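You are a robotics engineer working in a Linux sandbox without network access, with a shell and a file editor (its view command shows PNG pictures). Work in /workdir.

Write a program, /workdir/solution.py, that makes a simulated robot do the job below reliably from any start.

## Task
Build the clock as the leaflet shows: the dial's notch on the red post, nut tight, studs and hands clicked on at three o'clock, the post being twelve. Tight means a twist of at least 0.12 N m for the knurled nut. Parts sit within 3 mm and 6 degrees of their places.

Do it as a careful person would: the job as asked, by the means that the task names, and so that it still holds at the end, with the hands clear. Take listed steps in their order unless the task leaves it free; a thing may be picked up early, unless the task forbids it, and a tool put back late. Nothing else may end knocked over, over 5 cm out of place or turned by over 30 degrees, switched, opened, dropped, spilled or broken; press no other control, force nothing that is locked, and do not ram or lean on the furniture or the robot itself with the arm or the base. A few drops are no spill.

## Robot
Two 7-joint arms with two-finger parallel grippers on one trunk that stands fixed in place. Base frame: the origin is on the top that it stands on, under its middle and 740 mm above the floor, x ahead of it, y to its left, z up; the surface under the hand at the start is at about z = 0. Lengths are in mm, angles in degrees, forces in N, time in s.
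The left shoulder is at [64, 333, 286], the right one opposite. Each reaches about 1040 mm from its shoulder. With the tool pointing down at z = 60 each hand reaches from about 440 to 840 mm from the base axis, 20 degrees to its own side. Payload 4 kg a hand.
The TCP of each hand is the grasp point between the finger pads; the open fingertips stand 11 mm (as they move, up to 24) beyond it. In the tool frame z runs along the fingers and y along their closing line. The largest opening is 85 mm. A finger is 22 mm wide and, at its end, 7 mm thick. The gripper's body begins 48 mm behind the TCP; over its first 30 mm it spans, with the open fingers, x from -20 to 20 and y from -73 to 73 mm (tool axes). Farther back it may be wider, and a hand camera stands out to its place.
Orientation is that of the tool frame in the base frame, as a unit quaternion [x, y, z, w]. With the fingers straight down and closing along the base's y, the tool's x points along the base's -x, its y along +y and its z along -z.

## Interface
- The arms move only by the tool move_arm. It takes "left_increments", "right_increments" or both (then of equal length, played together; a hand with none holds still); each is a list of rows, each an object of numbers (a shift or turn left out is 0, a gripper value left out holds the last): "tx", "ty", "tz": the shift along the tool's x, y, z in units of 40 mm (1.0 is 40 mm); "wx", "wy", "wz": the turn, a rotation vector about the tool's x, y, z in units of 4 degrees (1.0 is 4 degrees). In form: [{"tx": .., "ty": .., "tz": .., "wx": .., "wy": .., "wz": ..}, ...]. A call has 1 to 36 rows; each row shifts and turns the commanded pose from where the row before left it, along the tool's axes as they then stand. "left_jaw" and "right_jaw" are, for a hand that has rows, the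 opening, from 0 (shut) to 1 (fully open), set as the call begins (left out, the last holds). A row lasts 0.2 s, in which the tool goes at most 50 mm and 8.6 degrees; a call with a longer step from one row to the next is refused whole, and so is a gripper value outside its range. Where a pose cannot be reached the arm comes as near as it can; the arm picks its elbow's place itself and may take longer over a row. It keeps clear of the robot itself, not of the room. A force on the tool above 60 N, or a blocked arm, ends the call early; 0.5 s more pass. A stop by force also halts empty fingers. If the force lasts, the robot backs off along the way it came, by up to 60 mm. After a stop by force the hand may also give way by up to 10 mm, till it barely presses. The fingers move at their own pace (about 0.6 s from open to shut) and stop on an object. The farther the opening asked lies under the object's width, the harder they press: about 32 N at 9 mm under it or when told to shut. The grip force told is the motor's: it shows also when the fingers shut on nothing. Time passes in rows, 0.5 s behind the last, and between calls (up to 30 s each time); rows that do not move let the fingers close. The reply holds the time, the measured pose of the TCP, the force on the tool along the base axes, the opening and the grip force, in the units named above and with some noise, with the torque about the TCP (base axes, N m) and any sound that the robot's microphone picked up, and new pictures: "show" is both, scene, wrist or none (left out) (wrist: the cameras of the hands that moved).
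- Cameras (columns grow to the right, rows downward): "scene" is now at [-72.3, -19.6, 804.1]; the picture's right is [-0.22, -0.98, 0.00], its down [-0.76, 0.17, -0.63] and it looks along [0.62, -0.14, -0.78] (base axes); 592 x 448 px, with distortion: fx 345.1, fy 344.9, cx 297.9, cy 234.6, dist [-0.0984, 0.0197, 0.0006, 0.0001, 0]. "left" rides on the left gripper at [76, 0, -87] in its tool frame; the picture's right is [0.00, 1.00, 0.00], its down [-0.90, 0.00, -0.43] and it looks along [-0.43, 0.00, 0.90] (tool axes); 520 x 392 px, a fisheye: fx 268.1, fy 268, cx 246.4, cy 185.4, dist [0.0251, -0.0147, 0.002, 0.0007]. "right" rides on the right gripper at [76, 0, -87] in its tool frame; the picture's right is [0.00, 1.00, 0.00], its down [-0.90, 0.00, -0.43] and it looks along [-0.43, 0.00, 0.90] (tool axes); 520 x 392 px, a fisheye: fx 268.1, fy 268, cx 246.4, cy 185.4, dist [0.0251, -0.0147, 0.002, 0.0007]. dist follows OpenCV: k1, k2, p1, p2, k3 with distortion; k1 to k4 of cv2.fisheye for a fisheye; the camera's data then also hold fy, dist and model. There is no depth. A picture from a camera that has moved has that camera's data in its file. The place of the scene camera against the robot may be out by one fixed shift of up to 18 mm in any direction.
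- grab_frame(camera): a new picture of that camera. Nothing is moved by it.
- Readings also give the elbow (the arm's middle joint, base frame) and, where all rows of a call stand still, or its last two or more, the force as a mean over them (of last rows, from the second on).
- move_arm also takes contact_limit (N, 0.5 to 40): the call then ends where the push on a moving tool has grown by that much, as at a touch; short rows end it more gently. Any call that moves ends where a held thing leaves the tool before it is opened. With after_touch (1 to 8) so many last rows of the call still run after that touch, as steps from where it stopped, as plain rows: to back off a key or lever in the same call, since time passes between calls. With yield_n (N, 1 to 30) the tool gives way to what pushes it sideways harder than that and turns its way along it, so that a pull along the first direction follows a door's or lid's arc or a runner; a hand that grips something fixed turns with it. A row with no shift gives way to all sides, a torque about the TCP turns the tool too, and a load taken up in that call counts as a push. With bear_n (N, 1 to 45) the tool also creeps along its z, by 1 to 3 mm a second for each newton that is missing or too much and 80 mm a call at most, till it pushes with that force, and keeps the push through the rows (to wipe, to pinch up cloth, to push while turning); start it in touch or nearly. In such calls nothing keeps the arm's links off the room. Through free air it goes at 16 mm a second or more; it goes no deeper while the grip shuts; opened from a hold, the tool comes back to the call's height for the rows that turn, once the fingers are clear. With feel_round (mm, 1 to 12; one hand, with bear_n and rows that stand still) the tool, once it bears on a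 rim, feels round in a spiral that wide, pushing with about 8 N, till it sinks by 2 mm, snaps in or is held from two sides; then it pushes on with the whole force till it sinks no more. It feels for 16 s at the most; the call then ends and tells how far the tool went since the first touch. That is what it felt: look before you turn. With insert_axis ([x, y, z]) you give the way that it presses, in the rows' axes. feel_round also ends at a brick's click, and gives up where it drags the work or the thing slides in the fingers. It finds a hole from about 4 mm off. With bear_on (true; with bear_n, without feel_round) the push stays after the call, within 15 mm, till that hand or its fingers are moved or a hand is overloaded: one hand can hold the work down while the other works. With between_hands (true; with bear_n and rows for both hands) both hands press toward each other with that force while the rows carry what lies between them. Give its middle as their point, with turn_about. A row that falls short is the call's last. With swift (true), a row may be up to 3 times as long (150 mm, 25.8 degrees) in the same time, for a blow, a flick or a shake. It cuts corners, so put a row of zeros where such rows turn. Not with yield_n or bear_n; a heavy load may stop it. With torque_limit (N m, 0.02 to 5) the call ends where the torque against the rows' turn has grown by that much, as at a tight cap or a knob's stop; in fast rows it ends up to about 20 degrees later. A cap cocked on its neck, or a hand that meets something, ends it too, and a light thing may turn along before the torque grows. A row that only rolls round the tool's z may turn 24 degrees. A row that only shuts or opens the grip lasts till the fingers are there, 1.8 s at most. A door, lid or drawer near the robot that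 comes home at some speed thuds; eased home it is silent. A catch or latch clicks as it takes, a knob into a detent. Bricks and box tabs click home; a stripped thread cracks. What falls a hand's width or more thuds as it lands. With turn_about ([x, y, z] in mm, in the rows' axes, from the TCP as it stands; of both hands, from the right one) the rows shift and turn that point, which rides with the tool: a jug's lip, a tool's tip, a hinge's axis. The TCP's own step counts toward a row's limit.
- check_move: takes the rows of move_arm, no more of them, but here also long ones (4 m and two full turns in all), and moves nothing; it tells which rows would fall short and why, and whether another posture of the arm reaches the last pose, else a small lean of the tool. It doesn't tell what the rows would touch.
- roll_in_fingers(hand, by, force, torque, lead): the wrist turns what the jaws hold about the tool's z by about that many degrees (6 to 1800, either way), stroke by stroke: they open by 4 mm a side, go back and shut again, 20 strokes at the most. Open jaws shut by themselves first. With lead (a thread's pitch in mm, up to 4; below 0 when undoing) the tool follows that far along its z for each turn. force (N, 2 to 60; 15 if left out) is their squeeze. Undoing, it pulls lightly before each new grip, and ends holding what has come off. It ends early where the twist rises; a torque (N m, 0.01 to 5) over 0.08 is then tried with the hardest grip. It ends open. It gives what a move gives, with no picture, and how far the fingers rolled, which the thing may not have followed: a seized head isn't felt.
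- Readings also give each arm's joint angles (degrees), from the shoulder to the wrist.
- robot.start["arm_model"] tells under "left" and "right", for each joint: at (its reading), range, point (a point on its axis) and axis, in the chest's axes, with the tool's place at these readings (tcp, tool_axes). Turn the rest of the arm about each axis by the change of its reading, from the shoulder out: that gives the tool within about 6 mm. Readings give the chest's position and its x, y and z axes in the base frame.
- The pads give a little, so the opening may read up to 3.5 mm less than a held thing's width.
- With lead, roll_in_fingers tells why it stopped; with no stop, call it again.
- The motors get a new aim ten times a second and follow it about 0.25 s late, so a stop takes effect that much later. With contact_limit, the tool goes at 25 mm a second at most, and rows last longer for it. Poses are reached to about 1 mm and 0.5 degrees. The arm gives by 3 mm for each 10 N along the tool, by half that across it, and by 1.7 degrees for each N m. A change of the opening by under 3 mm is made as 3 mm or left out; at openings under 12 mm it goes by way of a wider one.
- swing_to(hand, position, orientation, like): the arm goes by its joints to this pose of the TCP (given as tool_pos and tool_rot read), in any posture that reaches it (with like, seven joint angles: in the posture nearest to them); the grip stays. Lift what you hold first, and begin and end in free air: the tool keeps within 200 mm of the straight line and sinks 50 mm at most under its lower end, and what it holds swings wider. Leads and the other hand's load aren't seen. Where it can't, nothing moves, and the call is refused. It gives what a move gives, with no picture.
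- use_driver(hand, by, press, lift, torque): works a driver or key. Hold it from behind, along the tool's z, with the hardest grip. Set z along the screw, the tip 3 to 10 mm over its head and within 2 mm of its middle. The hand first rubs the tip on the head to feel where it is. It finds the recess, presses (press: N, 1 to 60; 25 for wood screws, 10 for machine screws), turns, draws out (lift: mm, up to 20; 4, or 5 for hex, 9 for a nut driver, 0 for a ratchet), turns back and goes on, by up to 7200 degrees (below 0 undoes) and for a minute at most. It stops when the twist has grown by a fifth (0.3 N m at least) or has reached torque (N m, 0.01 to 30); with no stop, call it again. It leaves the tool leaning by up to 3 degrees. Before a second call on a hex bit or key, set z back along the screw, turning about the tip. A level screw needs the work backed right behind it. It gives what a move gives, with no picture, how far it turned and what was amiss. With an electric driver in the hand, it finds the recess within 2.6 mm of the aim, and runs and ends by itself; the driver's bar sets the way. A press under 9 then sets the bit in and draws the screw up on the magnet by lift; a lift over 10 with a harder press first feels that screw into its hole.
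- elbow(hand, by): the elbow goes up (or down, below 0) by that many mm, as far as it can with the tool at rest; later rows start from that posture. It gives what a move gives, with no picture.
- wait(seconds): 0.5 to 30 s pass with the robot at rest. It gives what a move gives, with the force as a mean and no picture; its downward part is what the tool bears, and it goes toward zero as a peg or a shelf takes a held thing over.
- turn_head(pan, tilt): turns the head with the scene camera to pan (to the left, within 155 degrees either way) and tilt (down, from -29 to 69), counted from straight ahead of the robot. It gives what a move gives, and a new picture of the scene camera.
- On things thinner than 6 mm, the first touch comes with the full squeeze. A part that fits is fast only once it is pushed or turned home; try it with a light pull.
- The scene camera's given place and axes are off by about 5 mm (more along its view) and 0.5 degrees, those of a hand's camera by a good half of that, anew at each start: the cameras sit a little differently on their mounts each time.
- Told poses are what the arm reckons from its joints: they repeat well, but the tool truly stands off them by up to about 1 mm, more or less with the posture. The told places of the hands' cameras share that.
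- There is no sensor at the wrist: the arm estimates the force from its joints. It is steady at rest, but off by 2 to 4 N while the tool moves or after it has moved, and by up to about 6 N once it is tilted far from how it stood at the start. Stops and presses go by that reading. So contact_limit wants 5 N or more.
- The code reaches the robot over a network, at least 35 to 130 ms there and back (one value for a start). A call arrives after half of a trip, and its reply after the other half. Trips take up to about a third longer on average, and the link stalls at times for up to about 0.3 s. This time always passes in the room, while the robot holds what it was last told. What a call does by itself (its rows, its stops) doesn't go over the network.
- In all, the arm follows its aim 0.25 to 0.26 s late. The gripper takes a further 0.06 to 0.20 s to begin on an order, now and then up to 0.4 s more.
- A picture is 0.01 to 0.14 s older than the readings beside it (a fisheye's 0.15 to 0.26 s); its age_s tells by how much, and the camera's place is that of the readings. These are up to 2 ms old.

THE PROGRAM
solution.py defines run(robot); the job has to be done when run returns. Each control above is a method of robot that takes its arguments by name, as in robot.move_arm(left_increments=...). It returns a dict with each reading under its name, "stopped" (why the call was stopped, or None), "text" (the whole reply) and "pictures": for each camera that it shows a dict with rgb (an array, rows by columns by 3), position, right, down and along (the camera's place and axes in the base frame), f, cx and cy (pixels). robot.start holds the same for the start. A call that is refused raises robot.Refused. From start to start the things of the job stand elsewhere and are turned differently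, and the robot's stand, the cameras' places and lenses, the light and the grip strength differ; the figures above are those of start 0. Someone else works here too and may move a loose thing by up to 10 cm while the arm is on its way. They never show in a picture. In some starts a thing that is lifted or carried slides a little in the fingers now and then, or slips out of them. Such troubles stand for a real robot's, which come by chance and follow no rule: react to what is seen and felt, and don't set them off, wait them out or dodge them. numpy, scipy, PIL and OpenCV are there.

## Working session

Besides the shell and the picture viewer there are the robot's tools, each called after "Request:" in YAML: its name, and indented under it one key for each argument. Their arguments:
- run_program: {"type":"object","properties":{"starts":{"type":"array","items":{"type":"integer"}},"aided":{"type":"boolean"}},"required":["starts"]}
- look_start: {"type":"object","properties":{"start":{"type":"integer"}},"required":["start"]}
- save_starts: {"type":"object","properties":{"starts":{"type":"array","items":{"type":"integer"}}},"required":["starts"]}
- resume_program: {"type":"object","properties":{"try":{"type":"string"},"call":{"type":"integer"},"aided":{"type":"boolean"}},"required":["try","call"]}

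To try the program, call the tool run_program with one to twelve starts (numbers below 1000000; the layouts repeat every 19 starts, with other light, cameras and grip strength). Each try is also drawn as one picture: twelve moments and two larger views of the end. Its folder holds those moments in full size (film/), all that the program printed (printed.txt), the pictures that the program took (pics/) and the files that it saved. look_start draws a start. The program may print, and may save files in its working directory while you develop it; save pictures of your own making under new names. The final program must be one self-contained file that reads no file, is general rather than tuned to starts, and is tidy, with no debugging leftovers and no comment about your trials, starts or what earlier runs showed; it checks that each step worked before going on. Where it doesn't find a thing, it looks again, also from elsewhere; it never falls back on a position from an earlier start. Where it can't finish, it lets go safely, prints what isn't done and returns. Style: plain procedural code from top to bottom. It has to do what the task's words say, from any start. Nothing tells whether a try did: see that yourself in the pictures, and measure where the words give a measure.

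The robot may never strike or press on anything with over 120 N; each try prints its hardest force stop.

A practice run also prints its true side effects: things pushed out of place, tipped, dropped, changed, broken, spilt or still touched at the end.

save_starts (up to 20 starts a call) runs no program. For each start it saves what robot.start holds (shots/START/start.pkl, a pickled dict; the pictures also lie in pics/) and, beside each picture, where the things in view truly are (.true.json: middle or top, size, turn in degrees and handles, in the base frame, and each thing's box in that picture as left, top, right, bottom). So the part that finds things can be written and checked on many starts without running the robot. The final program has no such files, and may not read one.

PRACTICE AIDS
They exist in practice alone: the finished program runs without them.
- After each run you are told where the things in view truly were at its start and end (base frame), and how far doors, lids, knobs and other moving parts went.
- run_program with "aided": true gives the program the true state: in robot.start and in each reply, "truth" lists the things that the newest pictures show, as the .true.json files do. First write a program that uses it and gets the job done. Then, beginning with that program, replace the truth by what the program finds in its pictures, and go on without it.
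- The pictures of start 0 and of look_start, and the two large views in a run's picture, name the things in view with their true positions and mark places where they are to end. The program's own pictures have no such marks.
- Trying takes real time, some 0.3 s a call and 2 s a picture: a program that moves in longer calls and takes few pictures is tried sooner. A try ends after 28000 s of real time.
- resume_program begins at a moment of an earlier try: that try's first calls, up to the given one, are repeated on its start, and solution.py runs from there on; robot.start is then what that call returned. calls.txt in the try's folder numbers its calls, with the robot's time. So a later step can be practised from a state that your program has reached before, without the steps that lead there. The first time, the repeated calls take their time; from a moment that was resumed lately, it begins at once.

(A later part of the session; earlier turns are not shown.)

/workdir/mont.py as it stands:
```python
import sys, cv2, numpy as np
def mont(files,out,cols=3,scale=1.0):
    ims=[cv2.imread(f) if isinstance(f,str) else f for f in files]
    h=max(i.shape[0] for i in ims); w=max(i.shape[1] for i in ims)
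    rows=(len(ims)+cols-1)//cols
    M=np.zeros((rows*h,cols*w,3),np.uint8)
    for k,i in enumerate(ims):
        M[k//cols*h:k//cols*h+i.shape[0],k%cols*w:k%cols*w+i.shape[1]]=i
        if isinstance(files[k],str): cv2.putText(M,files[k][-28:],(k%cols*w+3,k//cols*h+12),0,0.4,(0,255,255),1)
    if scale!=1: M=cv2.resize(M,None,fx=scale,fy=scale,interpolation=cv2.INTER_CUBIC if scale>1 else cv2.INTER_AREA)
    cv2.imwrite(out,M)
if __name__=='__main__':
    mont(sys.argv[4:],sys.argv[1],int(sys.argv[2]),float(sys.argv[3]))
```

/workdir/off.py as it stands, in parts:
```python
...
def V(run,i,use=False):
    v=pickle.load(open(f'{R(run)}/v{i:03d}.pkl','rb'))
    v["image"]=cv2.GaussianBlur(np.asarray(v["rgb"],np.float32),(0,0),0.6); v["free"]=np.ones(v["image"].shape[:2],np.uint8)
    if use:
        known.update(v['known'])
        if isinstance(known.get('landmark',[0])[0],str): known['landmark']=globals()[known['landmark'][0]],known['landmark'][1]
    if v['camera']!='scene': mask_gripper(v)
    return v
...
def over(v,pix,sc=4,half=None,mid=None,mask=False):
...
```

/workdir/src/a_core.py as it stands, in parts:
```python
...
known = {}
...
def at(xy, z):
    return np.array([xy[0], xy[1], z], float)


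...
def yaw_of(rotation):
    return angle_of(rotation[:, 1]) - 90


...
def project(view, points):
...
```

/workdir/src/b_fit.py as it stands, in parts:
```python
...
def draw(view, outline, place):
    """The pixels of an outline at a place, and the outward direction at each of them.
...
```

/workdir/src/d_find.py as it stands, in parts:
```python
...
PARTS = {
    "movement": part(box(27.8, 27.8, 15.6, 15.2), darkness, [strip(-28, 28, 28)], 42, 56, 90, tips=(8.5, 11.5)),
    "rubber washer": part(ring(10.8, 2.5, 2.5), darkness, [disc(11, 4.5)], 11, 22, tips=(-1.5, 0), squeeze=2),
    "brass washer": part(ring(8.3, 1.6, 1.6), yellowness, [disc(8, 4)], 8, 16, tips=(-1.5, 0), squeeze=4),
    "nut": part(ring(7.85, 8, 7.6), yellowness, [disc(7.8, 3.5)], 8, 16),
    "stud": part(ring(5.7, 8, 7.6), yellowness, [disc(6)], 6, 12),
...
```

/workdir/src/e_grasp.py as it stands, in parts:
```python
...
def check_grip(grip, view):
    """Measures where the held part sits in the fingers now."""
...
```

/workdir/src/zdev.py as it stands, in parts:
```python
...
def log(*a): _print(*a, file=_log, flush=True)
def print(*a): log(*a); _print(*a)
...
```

```bash
cd /workdir && cat > lg.sh <<'E'
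#!/bin/bash
# lg.sh run [from-regex] [to-regex] : the log without plain moves
f=runs/$1/log.txt
sed -n "/${2:-.}/,/${3:-zzzz}/p" $f | grep -v "^   \[[0-9]*\] t[0-9]* {right: [0-9]*\(, right_jaw: [0-9.]*\)\?} .*g[0-9./]*  *$" | grep -v "^   \[[0-9]*\] pic" | sed 's/; the commanded pose is now the measured one//; s/stopped in row \([0-9]*\) (right hand)/STOP\1/; s/the right tool went since the first touch/went/' | cut -c1-${W:-190}
E
chmod +x lg.sh; ./lg.sh 019_start0 | grep -v "cl: [0-9]*} .*  $"; echo; sed -n '/mark movement/,$p' runs/019_start12/log.txt | head -34 | cut -c1-200
```

```text
   [2] t4 {left: 6} p[329.9, 219.1, 380.9] e[-0.1 -0.9  0.9] F[0.2, 0.8, -1.5] g85.1/0.3  
board [ 607. -301.    6.  134.] 0.3081738352775574
jig [ 587.85 -324.96    0.     44.25] [ 2.07  0.5   4.87 -0.12 -0.02 -0.05] 0.9981203007518797
rack [ 431.78 -107.11   18.    134.33] 1.0
== mark survey call 15
  candidates movement [(0.1, [190.0, -78.0]), (0.04, [49.0, 9.0]), (0.04, [467.0, -189.0]), (0.03, [-2.0, -32.0]), (0.03, [49.0, 41.0]), (0.03, [434.0, -189.0])]
  found movement [ 527.81 -118.38    5.59   48.88] 0.9903846153846154
  grasp {'lean': 0, 'yaw': 90.0, 'offset': [0.0, 0.0, 28.2], 'tips': 8.5, 'room': 5.8, 'opening': 69} -221.12181301901393
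  last look [-0.14  0.73  0.    0.13] 0.9423076923076923
  track [-0.19 -0.02  0.   -0.06] 0.6616541353383458
  in hand [-2.28 -0.23 -0.01] 0.020839870832730867 0.9333333333333333
  movement at [ 0.51 -0.03 -0.29]
  track [ 0.04 -0.19  0.    0.09] 1.0
  movement seat [-0.15  0.29 33.6   0.08] 0.9107142857142857 [ -0.05   0.37   0.   135.72] 0.6
  found movement [ 587.8  -324.58   35.93   44.4 ] 0.7788461538461539
  grasp {'lean': 0, 'yaw': 180.0, 'offset': [0.0, 0.0, 28.2], 'tips': 8.5, 'room': 19.4, 'opening': 69} -135.60164282172644
  last look [-0.8  -0.58  0.   -0.08] 0.5769230769230769
  track [ 0.09  0.12  0.   -0.01] 0.625
  in hand [ 0.27 -1.02  0.  ] 0.11058513011377613 0.8823529411764706
  movement at [-0.15  0.49  0.43]
  track [ 0.06  0.12  0.   -0.  ] 1.0
  movement seat [-0.01 -0.44 34.09 -0.13] 0.9285714285714286 [ -0.19  -0.77   0.   135.73] 0.55
== mark movement call 63
  candidates rubber washer [(0.15, [245.0, -91.0]), (0.05, [198.0, 118.0]), (0.05, [19.0, 62.0]), (0.04, [225.0, 62.0]), (0.04, [183.0, 65.0]), (0.04, [224.0, 120.0])]
  found rubber washer [499.13 -69.52  14.55   0.  ] 1.0
  grasp {'lean': 0, 'yaw': 300.0, 'offset': [0.0, 0.0, 22.5], 'tips': -1.5, 'room': 3.1, 'opening': 32} -59.999999999999986
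  last look [-0.12  0.69  0.    0.  ] 0.8571428571428571
  found rubber washer [498.97 -69.57  14.78   0.  ] 0.875
  grasp {'lean': 0, 'yaw': 310.0, 'offset': [0.0, 0.0, 22.5], 'tips': -1.5, 'room': 5.1, 'opening': 32} -50.00000000000001
  last look [-0.12  0.39  0.    0.  ] 0.8571428571428571
  track [-0.07 -0.17  0.    0.06] 0.9318181818181818
  in hand [ 2.74  0.76 -0.01] 0.0 0.5
  threaded to 55.11443695585794 [0.85 0.92 3.11]
  track [ 0.41  0.1   0.   -0.03] 0.9887640449438202
  height rubber washer [0.01 0.16 1.24 0.  ] 0.6071428571428571
== mark rubber_washer call 98
  dial [ 745.3  -486.22   36.    189.25] 1.0
  pinch rooms [16, 12, 7, 5, -6, -17, -20, -18, -6, 5]
  dial way 289.3315107689348 final 287.3022811554032 missing 37.08411375279911
   [103] t149 {right: 11, cl: 5} p[751.7, -490.8, 55.5] e[-0.2 -0.4  8.3] F[-1.8, -0.8, 2.4] g85.1/0.1 STOP9: the force on the tool changed by as much as was asked; the commanded pose now li
  dial [ 746.11 -485.69   36.    226.21] 0.9595959595959596
  pinch rooms [15, 12, 7, 5, -6, -16, -20, -19, -5, 4]
  dial way 289.3315107689348 final 287.3022811554032 missing 0.12054164165431303
  dial lowered to [ 0.14  1.13 65.31]
  dial on jig [  0.     0.73  54.78 360.13   0.02   0.1 ] 0.875
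== mark dial call 127
  candidates brass washer [(0.23, [139.0, -22.0]), (0.1, [296.0, -91.0]), (0.07, [62.0, 30.0]), (0.06, [241.0, 6.0]), (0.05, [314.0, -127.0]), (0.04, [279.0, -111.0])]
  found nut [ 523.36 -193.8     6.17    0.  ] 0.8392857142857143
  found brass washer [464.14 -33.74  15.06   0.  ] 0.6785714285714286
  grasp {'lean': 0, 'yaw': 310.0, 'offset': [-5.0, -0.0, 22.7], 'tips': -1.5, 'room': 2.7, 'opening': 26} -50.00000000000001
  last look [ 0.05 -0.36  0.    0.  ] 0.5
  track [-0.31 -0.1   0.    0.05] 0.7619047619047619
  in hand [1.42 1.59 0.01] 0.0 0.7
  threaded to 63.581083239342036 [-0.35  0.56  2.58]
  track [ 0.37 -0.31  0.    0.42] 0.819672131147541
  height brass washer [-0.34  0.67 -0.94  0.  ] 0.5357142857142857
== mark brass_washer call 155
  candidates nut [(0.31, [139.0, -23.0]), (0.09, [243.0, 2.0]), (0.08, [275.0, -113.0]), (0.08, [316.0, -122.0]), (0.07, [223.0, -137.0]), (0.07, [62.0, 30.0])]
  found nut [ 523.25 -193.65    6.78    0.  ] 0.7678571428571429
  grasp {'lean': 0, 'yaw': 210.0, 'offset': [0.0, 0.0, 25.7], 'tips': 1.5, 'room': 12.5, 'opening': 26} -150.0
  last look [-0.44 -0.08  0.    0.  ] 0.42857142857142855
  track [ 0.01  0.61  0.   -0.05] 0.8307692307692308
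  in hand [-0.21  0.55  0.  ] 0.0 0.5
   [175] t253 {right: 3, cl: 5} p[588.5, -324.3, 96.9] e[0.4 1.6 5.7] F[0.3, -0.5, 0.9] g14.7/23.7 STOP3: the force on the tool changed by as much as was asked; the commanded pose now lies o
  threaded to 71.19955445952895 [0.44 0.53 8.6 ]
  track [ 0.22 -0.67  0.   -0.12] 0.8125
  height nut [-0.04  0.66  5.16  0.  ] 0.6071428571428571
   [183] t321 roll_in_fingers{hand: right, by: 1800, force: 20, torque: 0.18, lead: 0.8} p[588.1, -324.6, 93.1] e[ 0.1  1.2 -1.5] F[0.8, 0.0, 0.8] g23.9/0.0  {'fingers rolled': 920.0, 'strok
  track [-0.44  0.37  0.   -0.72] 0.609375
  height nut [-0.13  0.11 -1.63  0.  ] 0.5714285714285714
   [189] t397 roll_in_fingers{hand: right, by: 1800, force: 20, torque: 0.18, lead: 0.8} p[587.5, -323.6, 104.4] e[ 0.7  2.5 17.1] F[-0.2, -0.5, 1.0] g12.9/0.0  {'fingers rolled': 880.0, 'st
  track [0.64 0.57 0.   0.55] 0.8333333333333334
  height nut [-0.41 -0.3  -0.53  0.  ] 0.5
   [195] t462 roll_in_fingers{hand: right, by: 1800, force: 20, torque: 0.18, lead: 0.8} p[587.4, -322.3, 105.3] e[-2.9  4.3 18. ] F[0.0, 0.7, 1.2] g12.9/0.1  {'fingers rolled': 409.0, 'stro
  track [-0.49  0.31  0.   -0.38] 0.8125
  height nut [ 0.13  0.16 -0.79  0.  ] 0.5
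   [201] t532 roll_in_fingers{hand: right, by: 1800, force: 20, torque: 0.18, lead: 0.8} p[587.1, -324.7, 87.6] e[-0.7 -0.4 -1.7] F[0.0, 0.8, -0.1] g24.8/0.0  {'fingers rolled': 920.0, 'stro
  track [-0.01 -0.9   0.    0.77] 0.7796610169491526
  height nut [-0.13  0.14 -0.42  0.  ] 0.6785714285714286
   [207] t608 roll_in_fingers{hand: right, by: 1800, force: 20, torque: 0.18, lead: 0.8} p[587.6, -324.7, 103.5] e[-2.4  1.4 16.2] F[1.1, -0.6, -0.7] g12.9/0.1  {'fingers rolled': 880.0, 'st
  track [-0.25  0.36  0.   -0.46] 0.6666666666666666
  height nut [-0.37  0.12  0.01  0.  ] 0.6428571428571429
   [213] t683 roll_in_fingers{hand: right, by: 1800, force: 20, torque: 0.18, lead: 0.8} p[586.8, -323.9, 103.5] e[-1.5  2.2 16.1] F[1.8, -1.0, -1.1] g12.9/0.1  {'fingers rolled': 880.0, 'st
  track [0.2  0.21 0.   0.05] 0.7142857142857143
  height nut [-0.41  0.14  0.14  0.  ] 0.6071428571428571
   [219] t757 roll_in_fingers{hand: right, by: 1800, force: 20, torque: 0.18, lead: 0.8} p[585.9, -324.4, 103.8] e[-2.4  0.9 16.3] F[1.0, -0.4, 0.3] g12.9/0.0  {'fingers rolled': 880.0, 'str
  track [-0.53 -0.18  0.    0.27] 0.8333333333333334
  height nut [-0.37  0.09  2.03  0.  ] 0.5714285714285714
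   [225] t833 roll_in_fingers{hand: right, by: 1800, force: 20, torque: 0.18, lead: 0.8} p[587.4, -323.6, 104.2] e[-1.8  2.7 14.8] F[0.7, -1.5, -0.1] g12.9/0.1  {'fingers rolled': 880.0, 'st
Stopped: the nut isn't tight ['movement', 'rubber washer', 'dial', 'brass washer']

== mark movement call 71
   [72] t105 {right: 9, right_jaw: 1.0} p[506.3, -188.1, 188.9] e[ 0.2  0.4 -1.1] F[-0.1, 1.5, -1.4] g85.1/0.0  
   [73] pic 25 right ['look_out', 'guesses']
  candidates rubber washer [(0.16, [246.0, -92.0]), (0.06, [224.0, 62.0]), (0.05, [197.0, 118.0]), (0.05, [30.0, 96.0]), (0.04, [238.0, 117.0]), (0.04, [202.0, 63.0])]
   [74] t106 {right: 5, right_jaw: 1.0} p[505.9, -200.6, 85.4] e[0.7 0.2 0.4] F[1.8, 0.9, -1.1] g85.1/0.0  
   [75] pic 26 right ['close_views', 'find']
   [76] t108 {right: 4} p[555.9, -144.3, 84.8] e[-0.6  0.4 -0.2] F[-1.6, -0.8, 0.2] g85.1/0.1  
   [77] pic 27 right ['close_views', 'find']
  found rubber washer [ 557.   -144.69   14.95    0.  ] 0.9821428571428571
  grasp {'lean': 0, 'yaw': 300.0, 'offset': [0.0, 0.0, 22.5], 'tips': -1.5, 'room': 3.3, 'opening': 32} -59.999999999999986
   [78] t112 {right: 15, right_jaw: 0.38} p[556.7, -145.2, 70.5] e[-0.3 -0.5 -0. ] F[-1.7, -1.2, -0.8] g32.3/0.0  
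   [79] pic 28 right ['pick_up', 'fetch']
  last look [0.07 0.61 0.   0.  ] 0.8571428571428571
   [80] t113 {right: 1} p[557.4, -144.3, 53.1] e[0.4 0.1 0.6] F[0.4, -0.9, -1.9] g32.3/0.0  
   [81] t114 {right: 3, cl: 6} p[557.9, -144.7, 44.9] e[ 1.1 -0.3 -0.2] F[0.4, -2.5, -1.9] g32.3/0.1  
   [82] t115 {right: 3, cl: 6} p[556.9, -144.4, 38.8] e[ 0.5 -0.1  0.4] F[1.2, -2.2, -1.3] g32.3/0.0  
   [83] t116 {right: 3, right_jaw: 0.24} p[556.9, -144.4, 38.8] e[ 0.5 -0.1  0.4] F[1.1, -2.2, -1.2] g20.9/0.6  
   [84] t118 {right: 4} p[556.9, -144.5, 69.2] e[ 0.5 -0.2  0.8] F[1.7, -0.7, -1.3] g20.9/0.8  
   [85] t121 {right: 14, right_jaw: 1.0} p[509.1, -203.7, 86.1] e[ 0.5 -0.4  0.1] F[-0.1, -1.3, -1.5] g85.1/0.1  
   [86] pic 29 right ['close_views', 'find']
   [87] t123 {right: 4} p[557.2, -144.4, 86.3] e[0.2 0.3 0.3] F[-0.8, 0.0, -0.6] g85.1/0.0  
   [88] pic 30 right ['close_views', 'find']
  found rubber washer [ 555.87 -145.54   15.16    0.  ] 0.9642857142857143
  grasp {'lean': 0, 'yaw': 310.0, 'offset': [0.0, 0.0, 22.5], 'tips': -1.5, 'room': 4.4, 'opening': 32} -50.00000000000001
   [89] t127 {right: 15, right_jaw: 0.38} p[555.9, -145.7, 70.9] e[ 0.  -0.2  0.4] F[-0.8, -0.1, -0.5] g31.9/0.1  
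   [90] pic 31 right ['pick_up', 'fetch']
  last look [0.08 0.59 0.   0.  ] 0.8928571428571429
   [91] t128 {right: 1} p[555.6, -145.2, 51.9] e[-0.3  0.  -0.6] F[0.7, -0.7, -2.3] g31.9/0.0  
   [92] t129 {right: 3, cl: 6} p[556.3, -145.7, 45.9] e[ 0.2 -0.4 -0.1] F[-0.6, -1.3, -0.3] g31.9/0.1  
   [93] t130 {right: 3, cl: 6} p[555.8, -145.5, 38.2] e[-0.1 -0.4 -0.6] F[0.2, -0.1, -2.0] g31.9/0.0  
   [94] t131 {right: 3, right_jaw: 0.24} p[555.8, -145.5, 38.3] e[-0.1 -0.4 -0.5] F[0.2, -0.3, -2.0] g20.5/0.8  
   [95] t133 {right: 4} p[556.8, -145.5, 68.6] e[ 0.9 -0.4 -0.2] F[-2.4, 0.1, -2.2] g20.5/1.1  
   [96] t137 {right: 17, right_jaw: 1.0} p[506.6, -204.2, 86.2] e[-0.8 -0.1  0.2] F[0.5, -0.7, -1.2] g85.1/0.0  
   [97] pic 32 right ['close_views', 'find']
```

```bash
cd /workdir && grep -n "roll_in" runs/019_start0/log.txt | cut -c1-400 | head -3; sed -n '/^\[189\]/,/^\[190\]/p' runs/019_start0/texts.txt | grep -v "^left\|chest\|head"; grep -o "^pic [0-9]*\|knurled nut [^;]*" runs/019_start0/truth.txt | tail -22 | paste - - ; sed -n '/mark movement/,/mark rubber/p' runs/019_start0/log.txt | grep "jaw: 0.2" ; sed -n '/threaded to 71/,/\[190\]/p' runs/019_start0/log.txt | cut -c1-150
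```

```text
247:   [183] t321 roll_in_fingers{hand: right, by: 1800, force: 20, torque: 0.18, lead: 0.8} p[588.1, -324.6, 93.1] e[ 0.1  1.2 -1.5] F[0.8, 0.0, 0.8] g23.9/0.0  {'fingers rolled': 920.0, 'strokes': 6}
255:   [189] t397 roll_in_fingers{hand: right, by: 1800, force: 20, torque: 0.18, lead: 0.8} p[587.5, -323.6, 104.4] e[ 0.7  2.5 17.1] F[-0.2, -0.5, 1.0] g12.9/0.0  {'fingers rolled': 880.0, 'strokes': 6}
263:   [195] t462 roll_in_fingers{hand: right, by: 1800, force: 20, torque: 0.18, lead: 0.8} p[587.4, -322.3, 105.3] e[-2.9  4.3 18. ] F[0.0, 0.7, 1.2] g12.9/0.1  {'fingers rolled': 409.0, 'strokes': 5}
[189] t: 397.1
right_tool_pos: [587.5, -323.6, 104.4]
right_tool_rot: [0.237, 0.972, -0.008, 0.0]
right_ft_force: [-0.2, -0.5, 1.0]
right_mean force: [-0.21, -0.49, 1.05]
right_ft_torque: [-0.01, -0.11, 0.11]
right_finger_gap: 12.9
right_grip_force: 0.0
right_joint angles: [30.8, 50.9, 55.0, 87.0, -43.3, 65.4, -174.7]
right_elbow: [347.0, -168.1, 547.0]
fingers rolled: 880.0
strokes: 6
[190] t: 399.0
pic 44	knurled nut [523.0, -193.0, 10.0] y104.0 t0
pic 45	knurled nut [523.0, -193.0, 10.0] y104.0 t0
pic 46	knurled nut [588.0, -325.0, 104.0] y71.0 t1
pic 47	knurled nut [587.0, -324.0, 72.0] y69.0 t0
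pic 48	knurled nut [587.0, -324.0, 70.0] y-131.0 t0
pic 49	knurled nut [587.0, -324.0, 70.0] y-131.0 t0
pic 50	knurled nut [587.0, -324.0, 70.0] y-131.0 t0
pic 51	knurled nut [587.0, -325.0, 67.0] y30.0 t0
pic 52	knurled nut [587.0, -324.0, 67.0] y30.0 t0
pic 53	knurled nut [587.0, -324.0, 67.0] y30.0 t0
pic 54	knurled nut [587.0, -325.0, 67.0] y30.0 t0
   [75] t110 {right: 3, right_jaw: 0.24} p[498.9, -69.1, 38.9] e[-0.3  0.8  0.1] F[-0.4, 0.2, -1.1] g20.7/1.0  
   [86] t123 {right: 3, right_jaw: 0.24} p[498.8, -69.7, 38.5] e[-0.5 -0.6 -0.3] F[-0.7, -0.2, 1.2] g19.1/3.9  
  threaded to 71.19955445952895 [0.44 0.53 8.6 ]
   [176] t255 {right: 3, right_jaw: 0.31} p[588.5, -324.3, 96.9] e[0. 0. 0.] F[0.5, -0.5, 0.3] g26.0/0.0  
   [177] t256 {right: 4} p[588.5, -324.5, 121.6] e[ 0.  -0.2 -0.3] F[0.0, -0.9, -0.2] g26.0/0.0  
   [178] t257 {right: 3, right_jaw: 0.31} p[587.6, -325.7, 117.8] e[-0.5 -0.9 -0.2] F[0.3, -0.8, 0.8] g26.0/0.0  
   [179] pic 47 right ['height_at', 'fit_nut']
  track [ 0.22 -0.67  0.   -0.12] 0.8125
  height nut [-0.04  0.66  5.16  0.  ] 0.6071428571428571
   [180] t258 {right: 1} p[589.1, -325.2, 106.4] e[ 0.8  0.3 -0.1] F[0.4, -1.1, 0.4] g26.0/0.1  
   [181] t259 {right: 3, cl: 8} p[587.8, -325.4, 100.5] e[ 0.1  0.3 -0.1] F[0.4, -0.1, 0.8] g26.0/0.0  
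   [182] t260 {right: 3, cl: 8} p[588.0, -325.6, 94.0] e[ 0.   0.2 -0.6] F[0.4, -0.8, 0.5] g26.0/0.0  
   [183] t321 roll_in_fingers{hand: right, by: 1800, force: 20, torque: 0.18, lead: 0.8} p[588.1, -324.6, 93.1] e[ 0.1  1.2 -1.5] F[0.8, 0.0, 0.8] g23
   [184] t323 {right: 27, right_jaw: 0.31} p[588.7, -323.9, 117.8] e[ 0.4  1.6 -0.2] F[1.5, 0.0, 0.3] g26.9/0.1  
   [185] pic 48 right ['height_at', 'fit_nut']
  track [-0.44  0.37  0.   -0.72] 0.609375
  height nut [-0.13  0.11 -1.63  0.  ] 0.5714285714285714
   [186] t324 {right: 17} p[588.5, -324.1, 117.7] e[ 0.7  1.  16.4] F[1.4, 0.0, 0.4] g26.9/0.0  
   [187] t325 {right: 4, cl: 8} p[589.0, -324.5, 109.4] e[ 1.6  1.3 16.1] F[0.7, -0.1, 1.6] g26.9/0.1  
   [188] t327 {right: 3, cl: 8} p[589.6, -324.3, 104.0] e[ 2.8  1.8 16.7] F[1.3, 0.0, 0.8] g26.9/0.0  
   [189] t397 roll_in_fingers{hand: right, by: 1800, force: 20, torque: 0.18, lead: 0.8} p[587.5, -323.6, 104.4] e[ 0.7  2.5 17.1] F[-0.2, -0.5, 1.0] 
   [190] t399 {right: 27, right_jaw: 0.31} p[587.1, -323.3, 117.4] e[-0.7  1.8 -0.6] F[0.5, -0.6, 0.2] g26.0/0.1  
```

```bash
cd /workdir && grep "pic.*height_at\|pic.*bring_over" runs/019_start0/log.txt | tr -s ' ' | tr '\n' ';'; cat > z.py <<'E'
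"""z.py run ids z half : zoom on the jig's middle (or tool tip with z<0)"""
from off import *
run=sys.argv[1]; L=[]
for i in eval(sys.argv[2]):
    v=V(run,i,True); z=float(sys.argv[3]); h=int(sys.argv[4]) if len(sys.argv)>4 else 40
    p=at(known['jig'],z) if z>0 else v['tool'][0]+v['tool'][1][:,2]*-z
    px=project(v,p[None]); im=over(v,px,sc=int(190/h),half=h,mid=px[0]); cv2.putText(im,str(i),(3,14),0,0.5,(0,255,255),1); L.append(im)
mont(L,'v/m.png',4)
E
python z.py 019_start0 "[29,30,39,40,46,47,48,51]" 68 45
```

```text
 [30] pic 12 right ['bring_over', 'fetch']; [53] pic 18 right ['bring_over', 'fetch']; [89] pic 28 right ['bring_over', 'fetch']; [98] pic 29 right ['height_at', 'fit_washer']; [146] pic 40 right ['bring_over', 'fetch']; [155] pic 41 right ['height_at', 'fit_washer']; [170] pic 46 right ['bring_over', 'fetch']; [179] pic 47 right ['height_at', 'fit_nut']; [185] pic 48 right ['height_at', 'fit_nut']; [191] pic 49 right ['height_at', 'fit_nut']; [197] pic 50 right ['height_at', 'fit_nut']; [203] pic 51 right ['height_at', 'fit_nut']; [209] pic 52 right ['height_at', 'fit_nut']; [215] pic 53 right ['height_at', 'fit_nut']; [221] pic 54 right ['height_at', 'fit_nut'];
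```

```bash
cd /workdir && python z.py 019_start0 "[28,29,40,41,46,47,48,51]" 75 45; grep "^pic \(28\|40\|46\|12\)" runs/019_start0/truth.txt | cut -c1-330; grep -A1 "pic \(12\|28\|40\|46\) " runs/019_start0/log.txt >/dev/null; grep -B1 "pic \(12\|28\|40\|46\) " runs/019_start0/log.txt | cut -c1-120
```

```text
pic 12: clock jig [583.0, -328.0, 38.0] y134.0 t0; clock movement [588.0, -326.0, 121.0] y134.0 t0; rubber washer [498.0, -69.0, 17.0] y134.0 t0; poured dial [744.0, -485.0, 39.0] y99.0 t0; brass washer [464.0, -33.0, 17.0] y134.0 t0; knurled nut [523.0, -193.0, 10.0] y104.0 t0; hour stud [431.0, -137.0, 13.0] y-152.0 t0; hour s
pic 28: clock jig [583.0, -328.0, 38.0] y134.0 t0; clock movement [587.0, -325.0, 60.0] y-46.0 t0; rubber washer [589.0, -326.0, 103.0] y9.0 t1; poured dial [744.0, -485.0, 39.0] y99.0 t0; brass washer [464.0, -33.0, 17.0] y134.0 t0; knurled nut [523.0, -193.0, 10.0] y104.0 t0; hour stud [431.0, -137.0, 13.0] y-152.0 t0; hour st
pic 40: clock jig [583.0, -328.0, 38.0] y134.0 t0; clock movement [587.0, -324.0, 60.0] y-46.0 t0; rubber washer [586.0, -324.0, 54.0] y9.0 t0; poured dial [587.0, -324.0, 58.0] y134.0 t0; brass washer [589.0, -325.0, 104.0] y4.0 t2; knurled nut [523.0, -193.0, 10.0] y104.0 t0; hour stud [431.0, -137.0, 13.0] y-152.0 t0; hour st
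pic 46: clock jig [583.0, -328.0, 38.0] y134.0 t0; clock movement [587.0, -324.0, 60.0] y-46.0 t0; rubber washer [587.0, -324.0, 54.0] y9.0 t0; poured dial [587.0, -324.0, 58.0] y134.0 t0; brass washer [587.0, -324.0, 62.0] y4.0 t0; knurled nut [588.0, -325.0, 104.0] y71.0 t1; hour stud [431.0, -137.0, 13.0] y-152.0 t0; hour stu
   [29] t47 {right: 32} p[587.8, -326.1, 124.5] e[-0.5 -0.7 -0.5] F[-0.6, -0.1, -0.7] g55.9/28.0  
   [30] pic 12 right ['bring_over', 'fetch']
--
   [88] t130 {right: 24} p[588.7, -326.3, 124.1] e[ 1.1 -0.6 -0.9] F[-0.1, 1.0, -0.4] g19.1/3.2  
   [89] pic 28 right ['bring_over', 'fetch']
--
   [145] t220 {right: 23} p[592.6, -325.1, 125.5] e[-0.5 -0.   0.5] F[-0.1, -0.1, 0.7] g16.1/19.5  
   [146] pic 40 right ['bring_over', 'fetch']
--
   [169] t247 {right: 8} p[587.4, -325.6, 125.3] e[-0.4 -0.2  0.3] F[0.5, 1.0, 0.5] g15.2/23.7  
   [170] pic 46 right ['bring_over', 'fetch']
```

View /workdir/v/m.png

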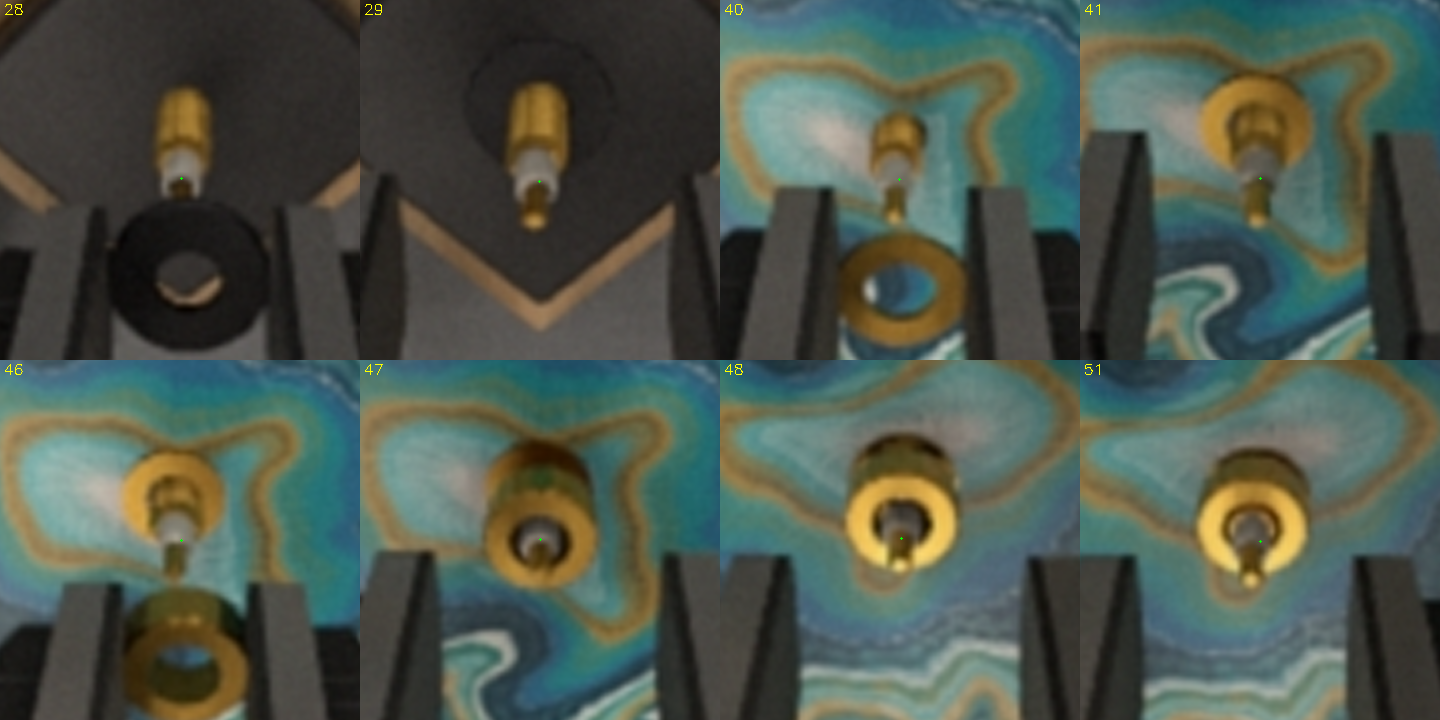

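```bash
cd /workdir && cat > s11.py <<'E'
from off import *
def log(*a): print(*a)
L=[]
for i,kind,off,yaw in ((12,'movement',[0,0,28.2],90),(18,'movement',[0,0,28.2],0),(28,'rubber washer',[0,0,22.5],0),(40,'brass washer',[-5,0,22.7],0),(46,'nut',[0,0,25.7],0)):
    v=V('019_start0',i,True); g=dict(kind=kind,offset=np.array(off,float),yaw=yaw)
    p,Q=v['tool']; pl=np.r_[p+Q@g['offset'],yaw_of(Q)-yaw]
    px=draw(v,PARTS[kind]['outline'],pl)[0]; h=90 if kind=='movement' else 36
    L.append(over(v,px,sc=2*(90//h) if h==90 else 5,half=h,mask=True))
    im=PARTS[kind]['layer'](v); y=np.clip((im-im.min())/(np.ptp(im))*255*(1 if kind in('nut','brass washer') else 1),0,255).astype(np.uint8)
    L.append(over(dict(v,rgb=np.dstack([y]*3)),px,sc=2 if h==90 else 5,half=h))
    check_grip(g,v)
mont(L,'v/m.png',4)
E
python s11.py
```

```text
(no output)
```

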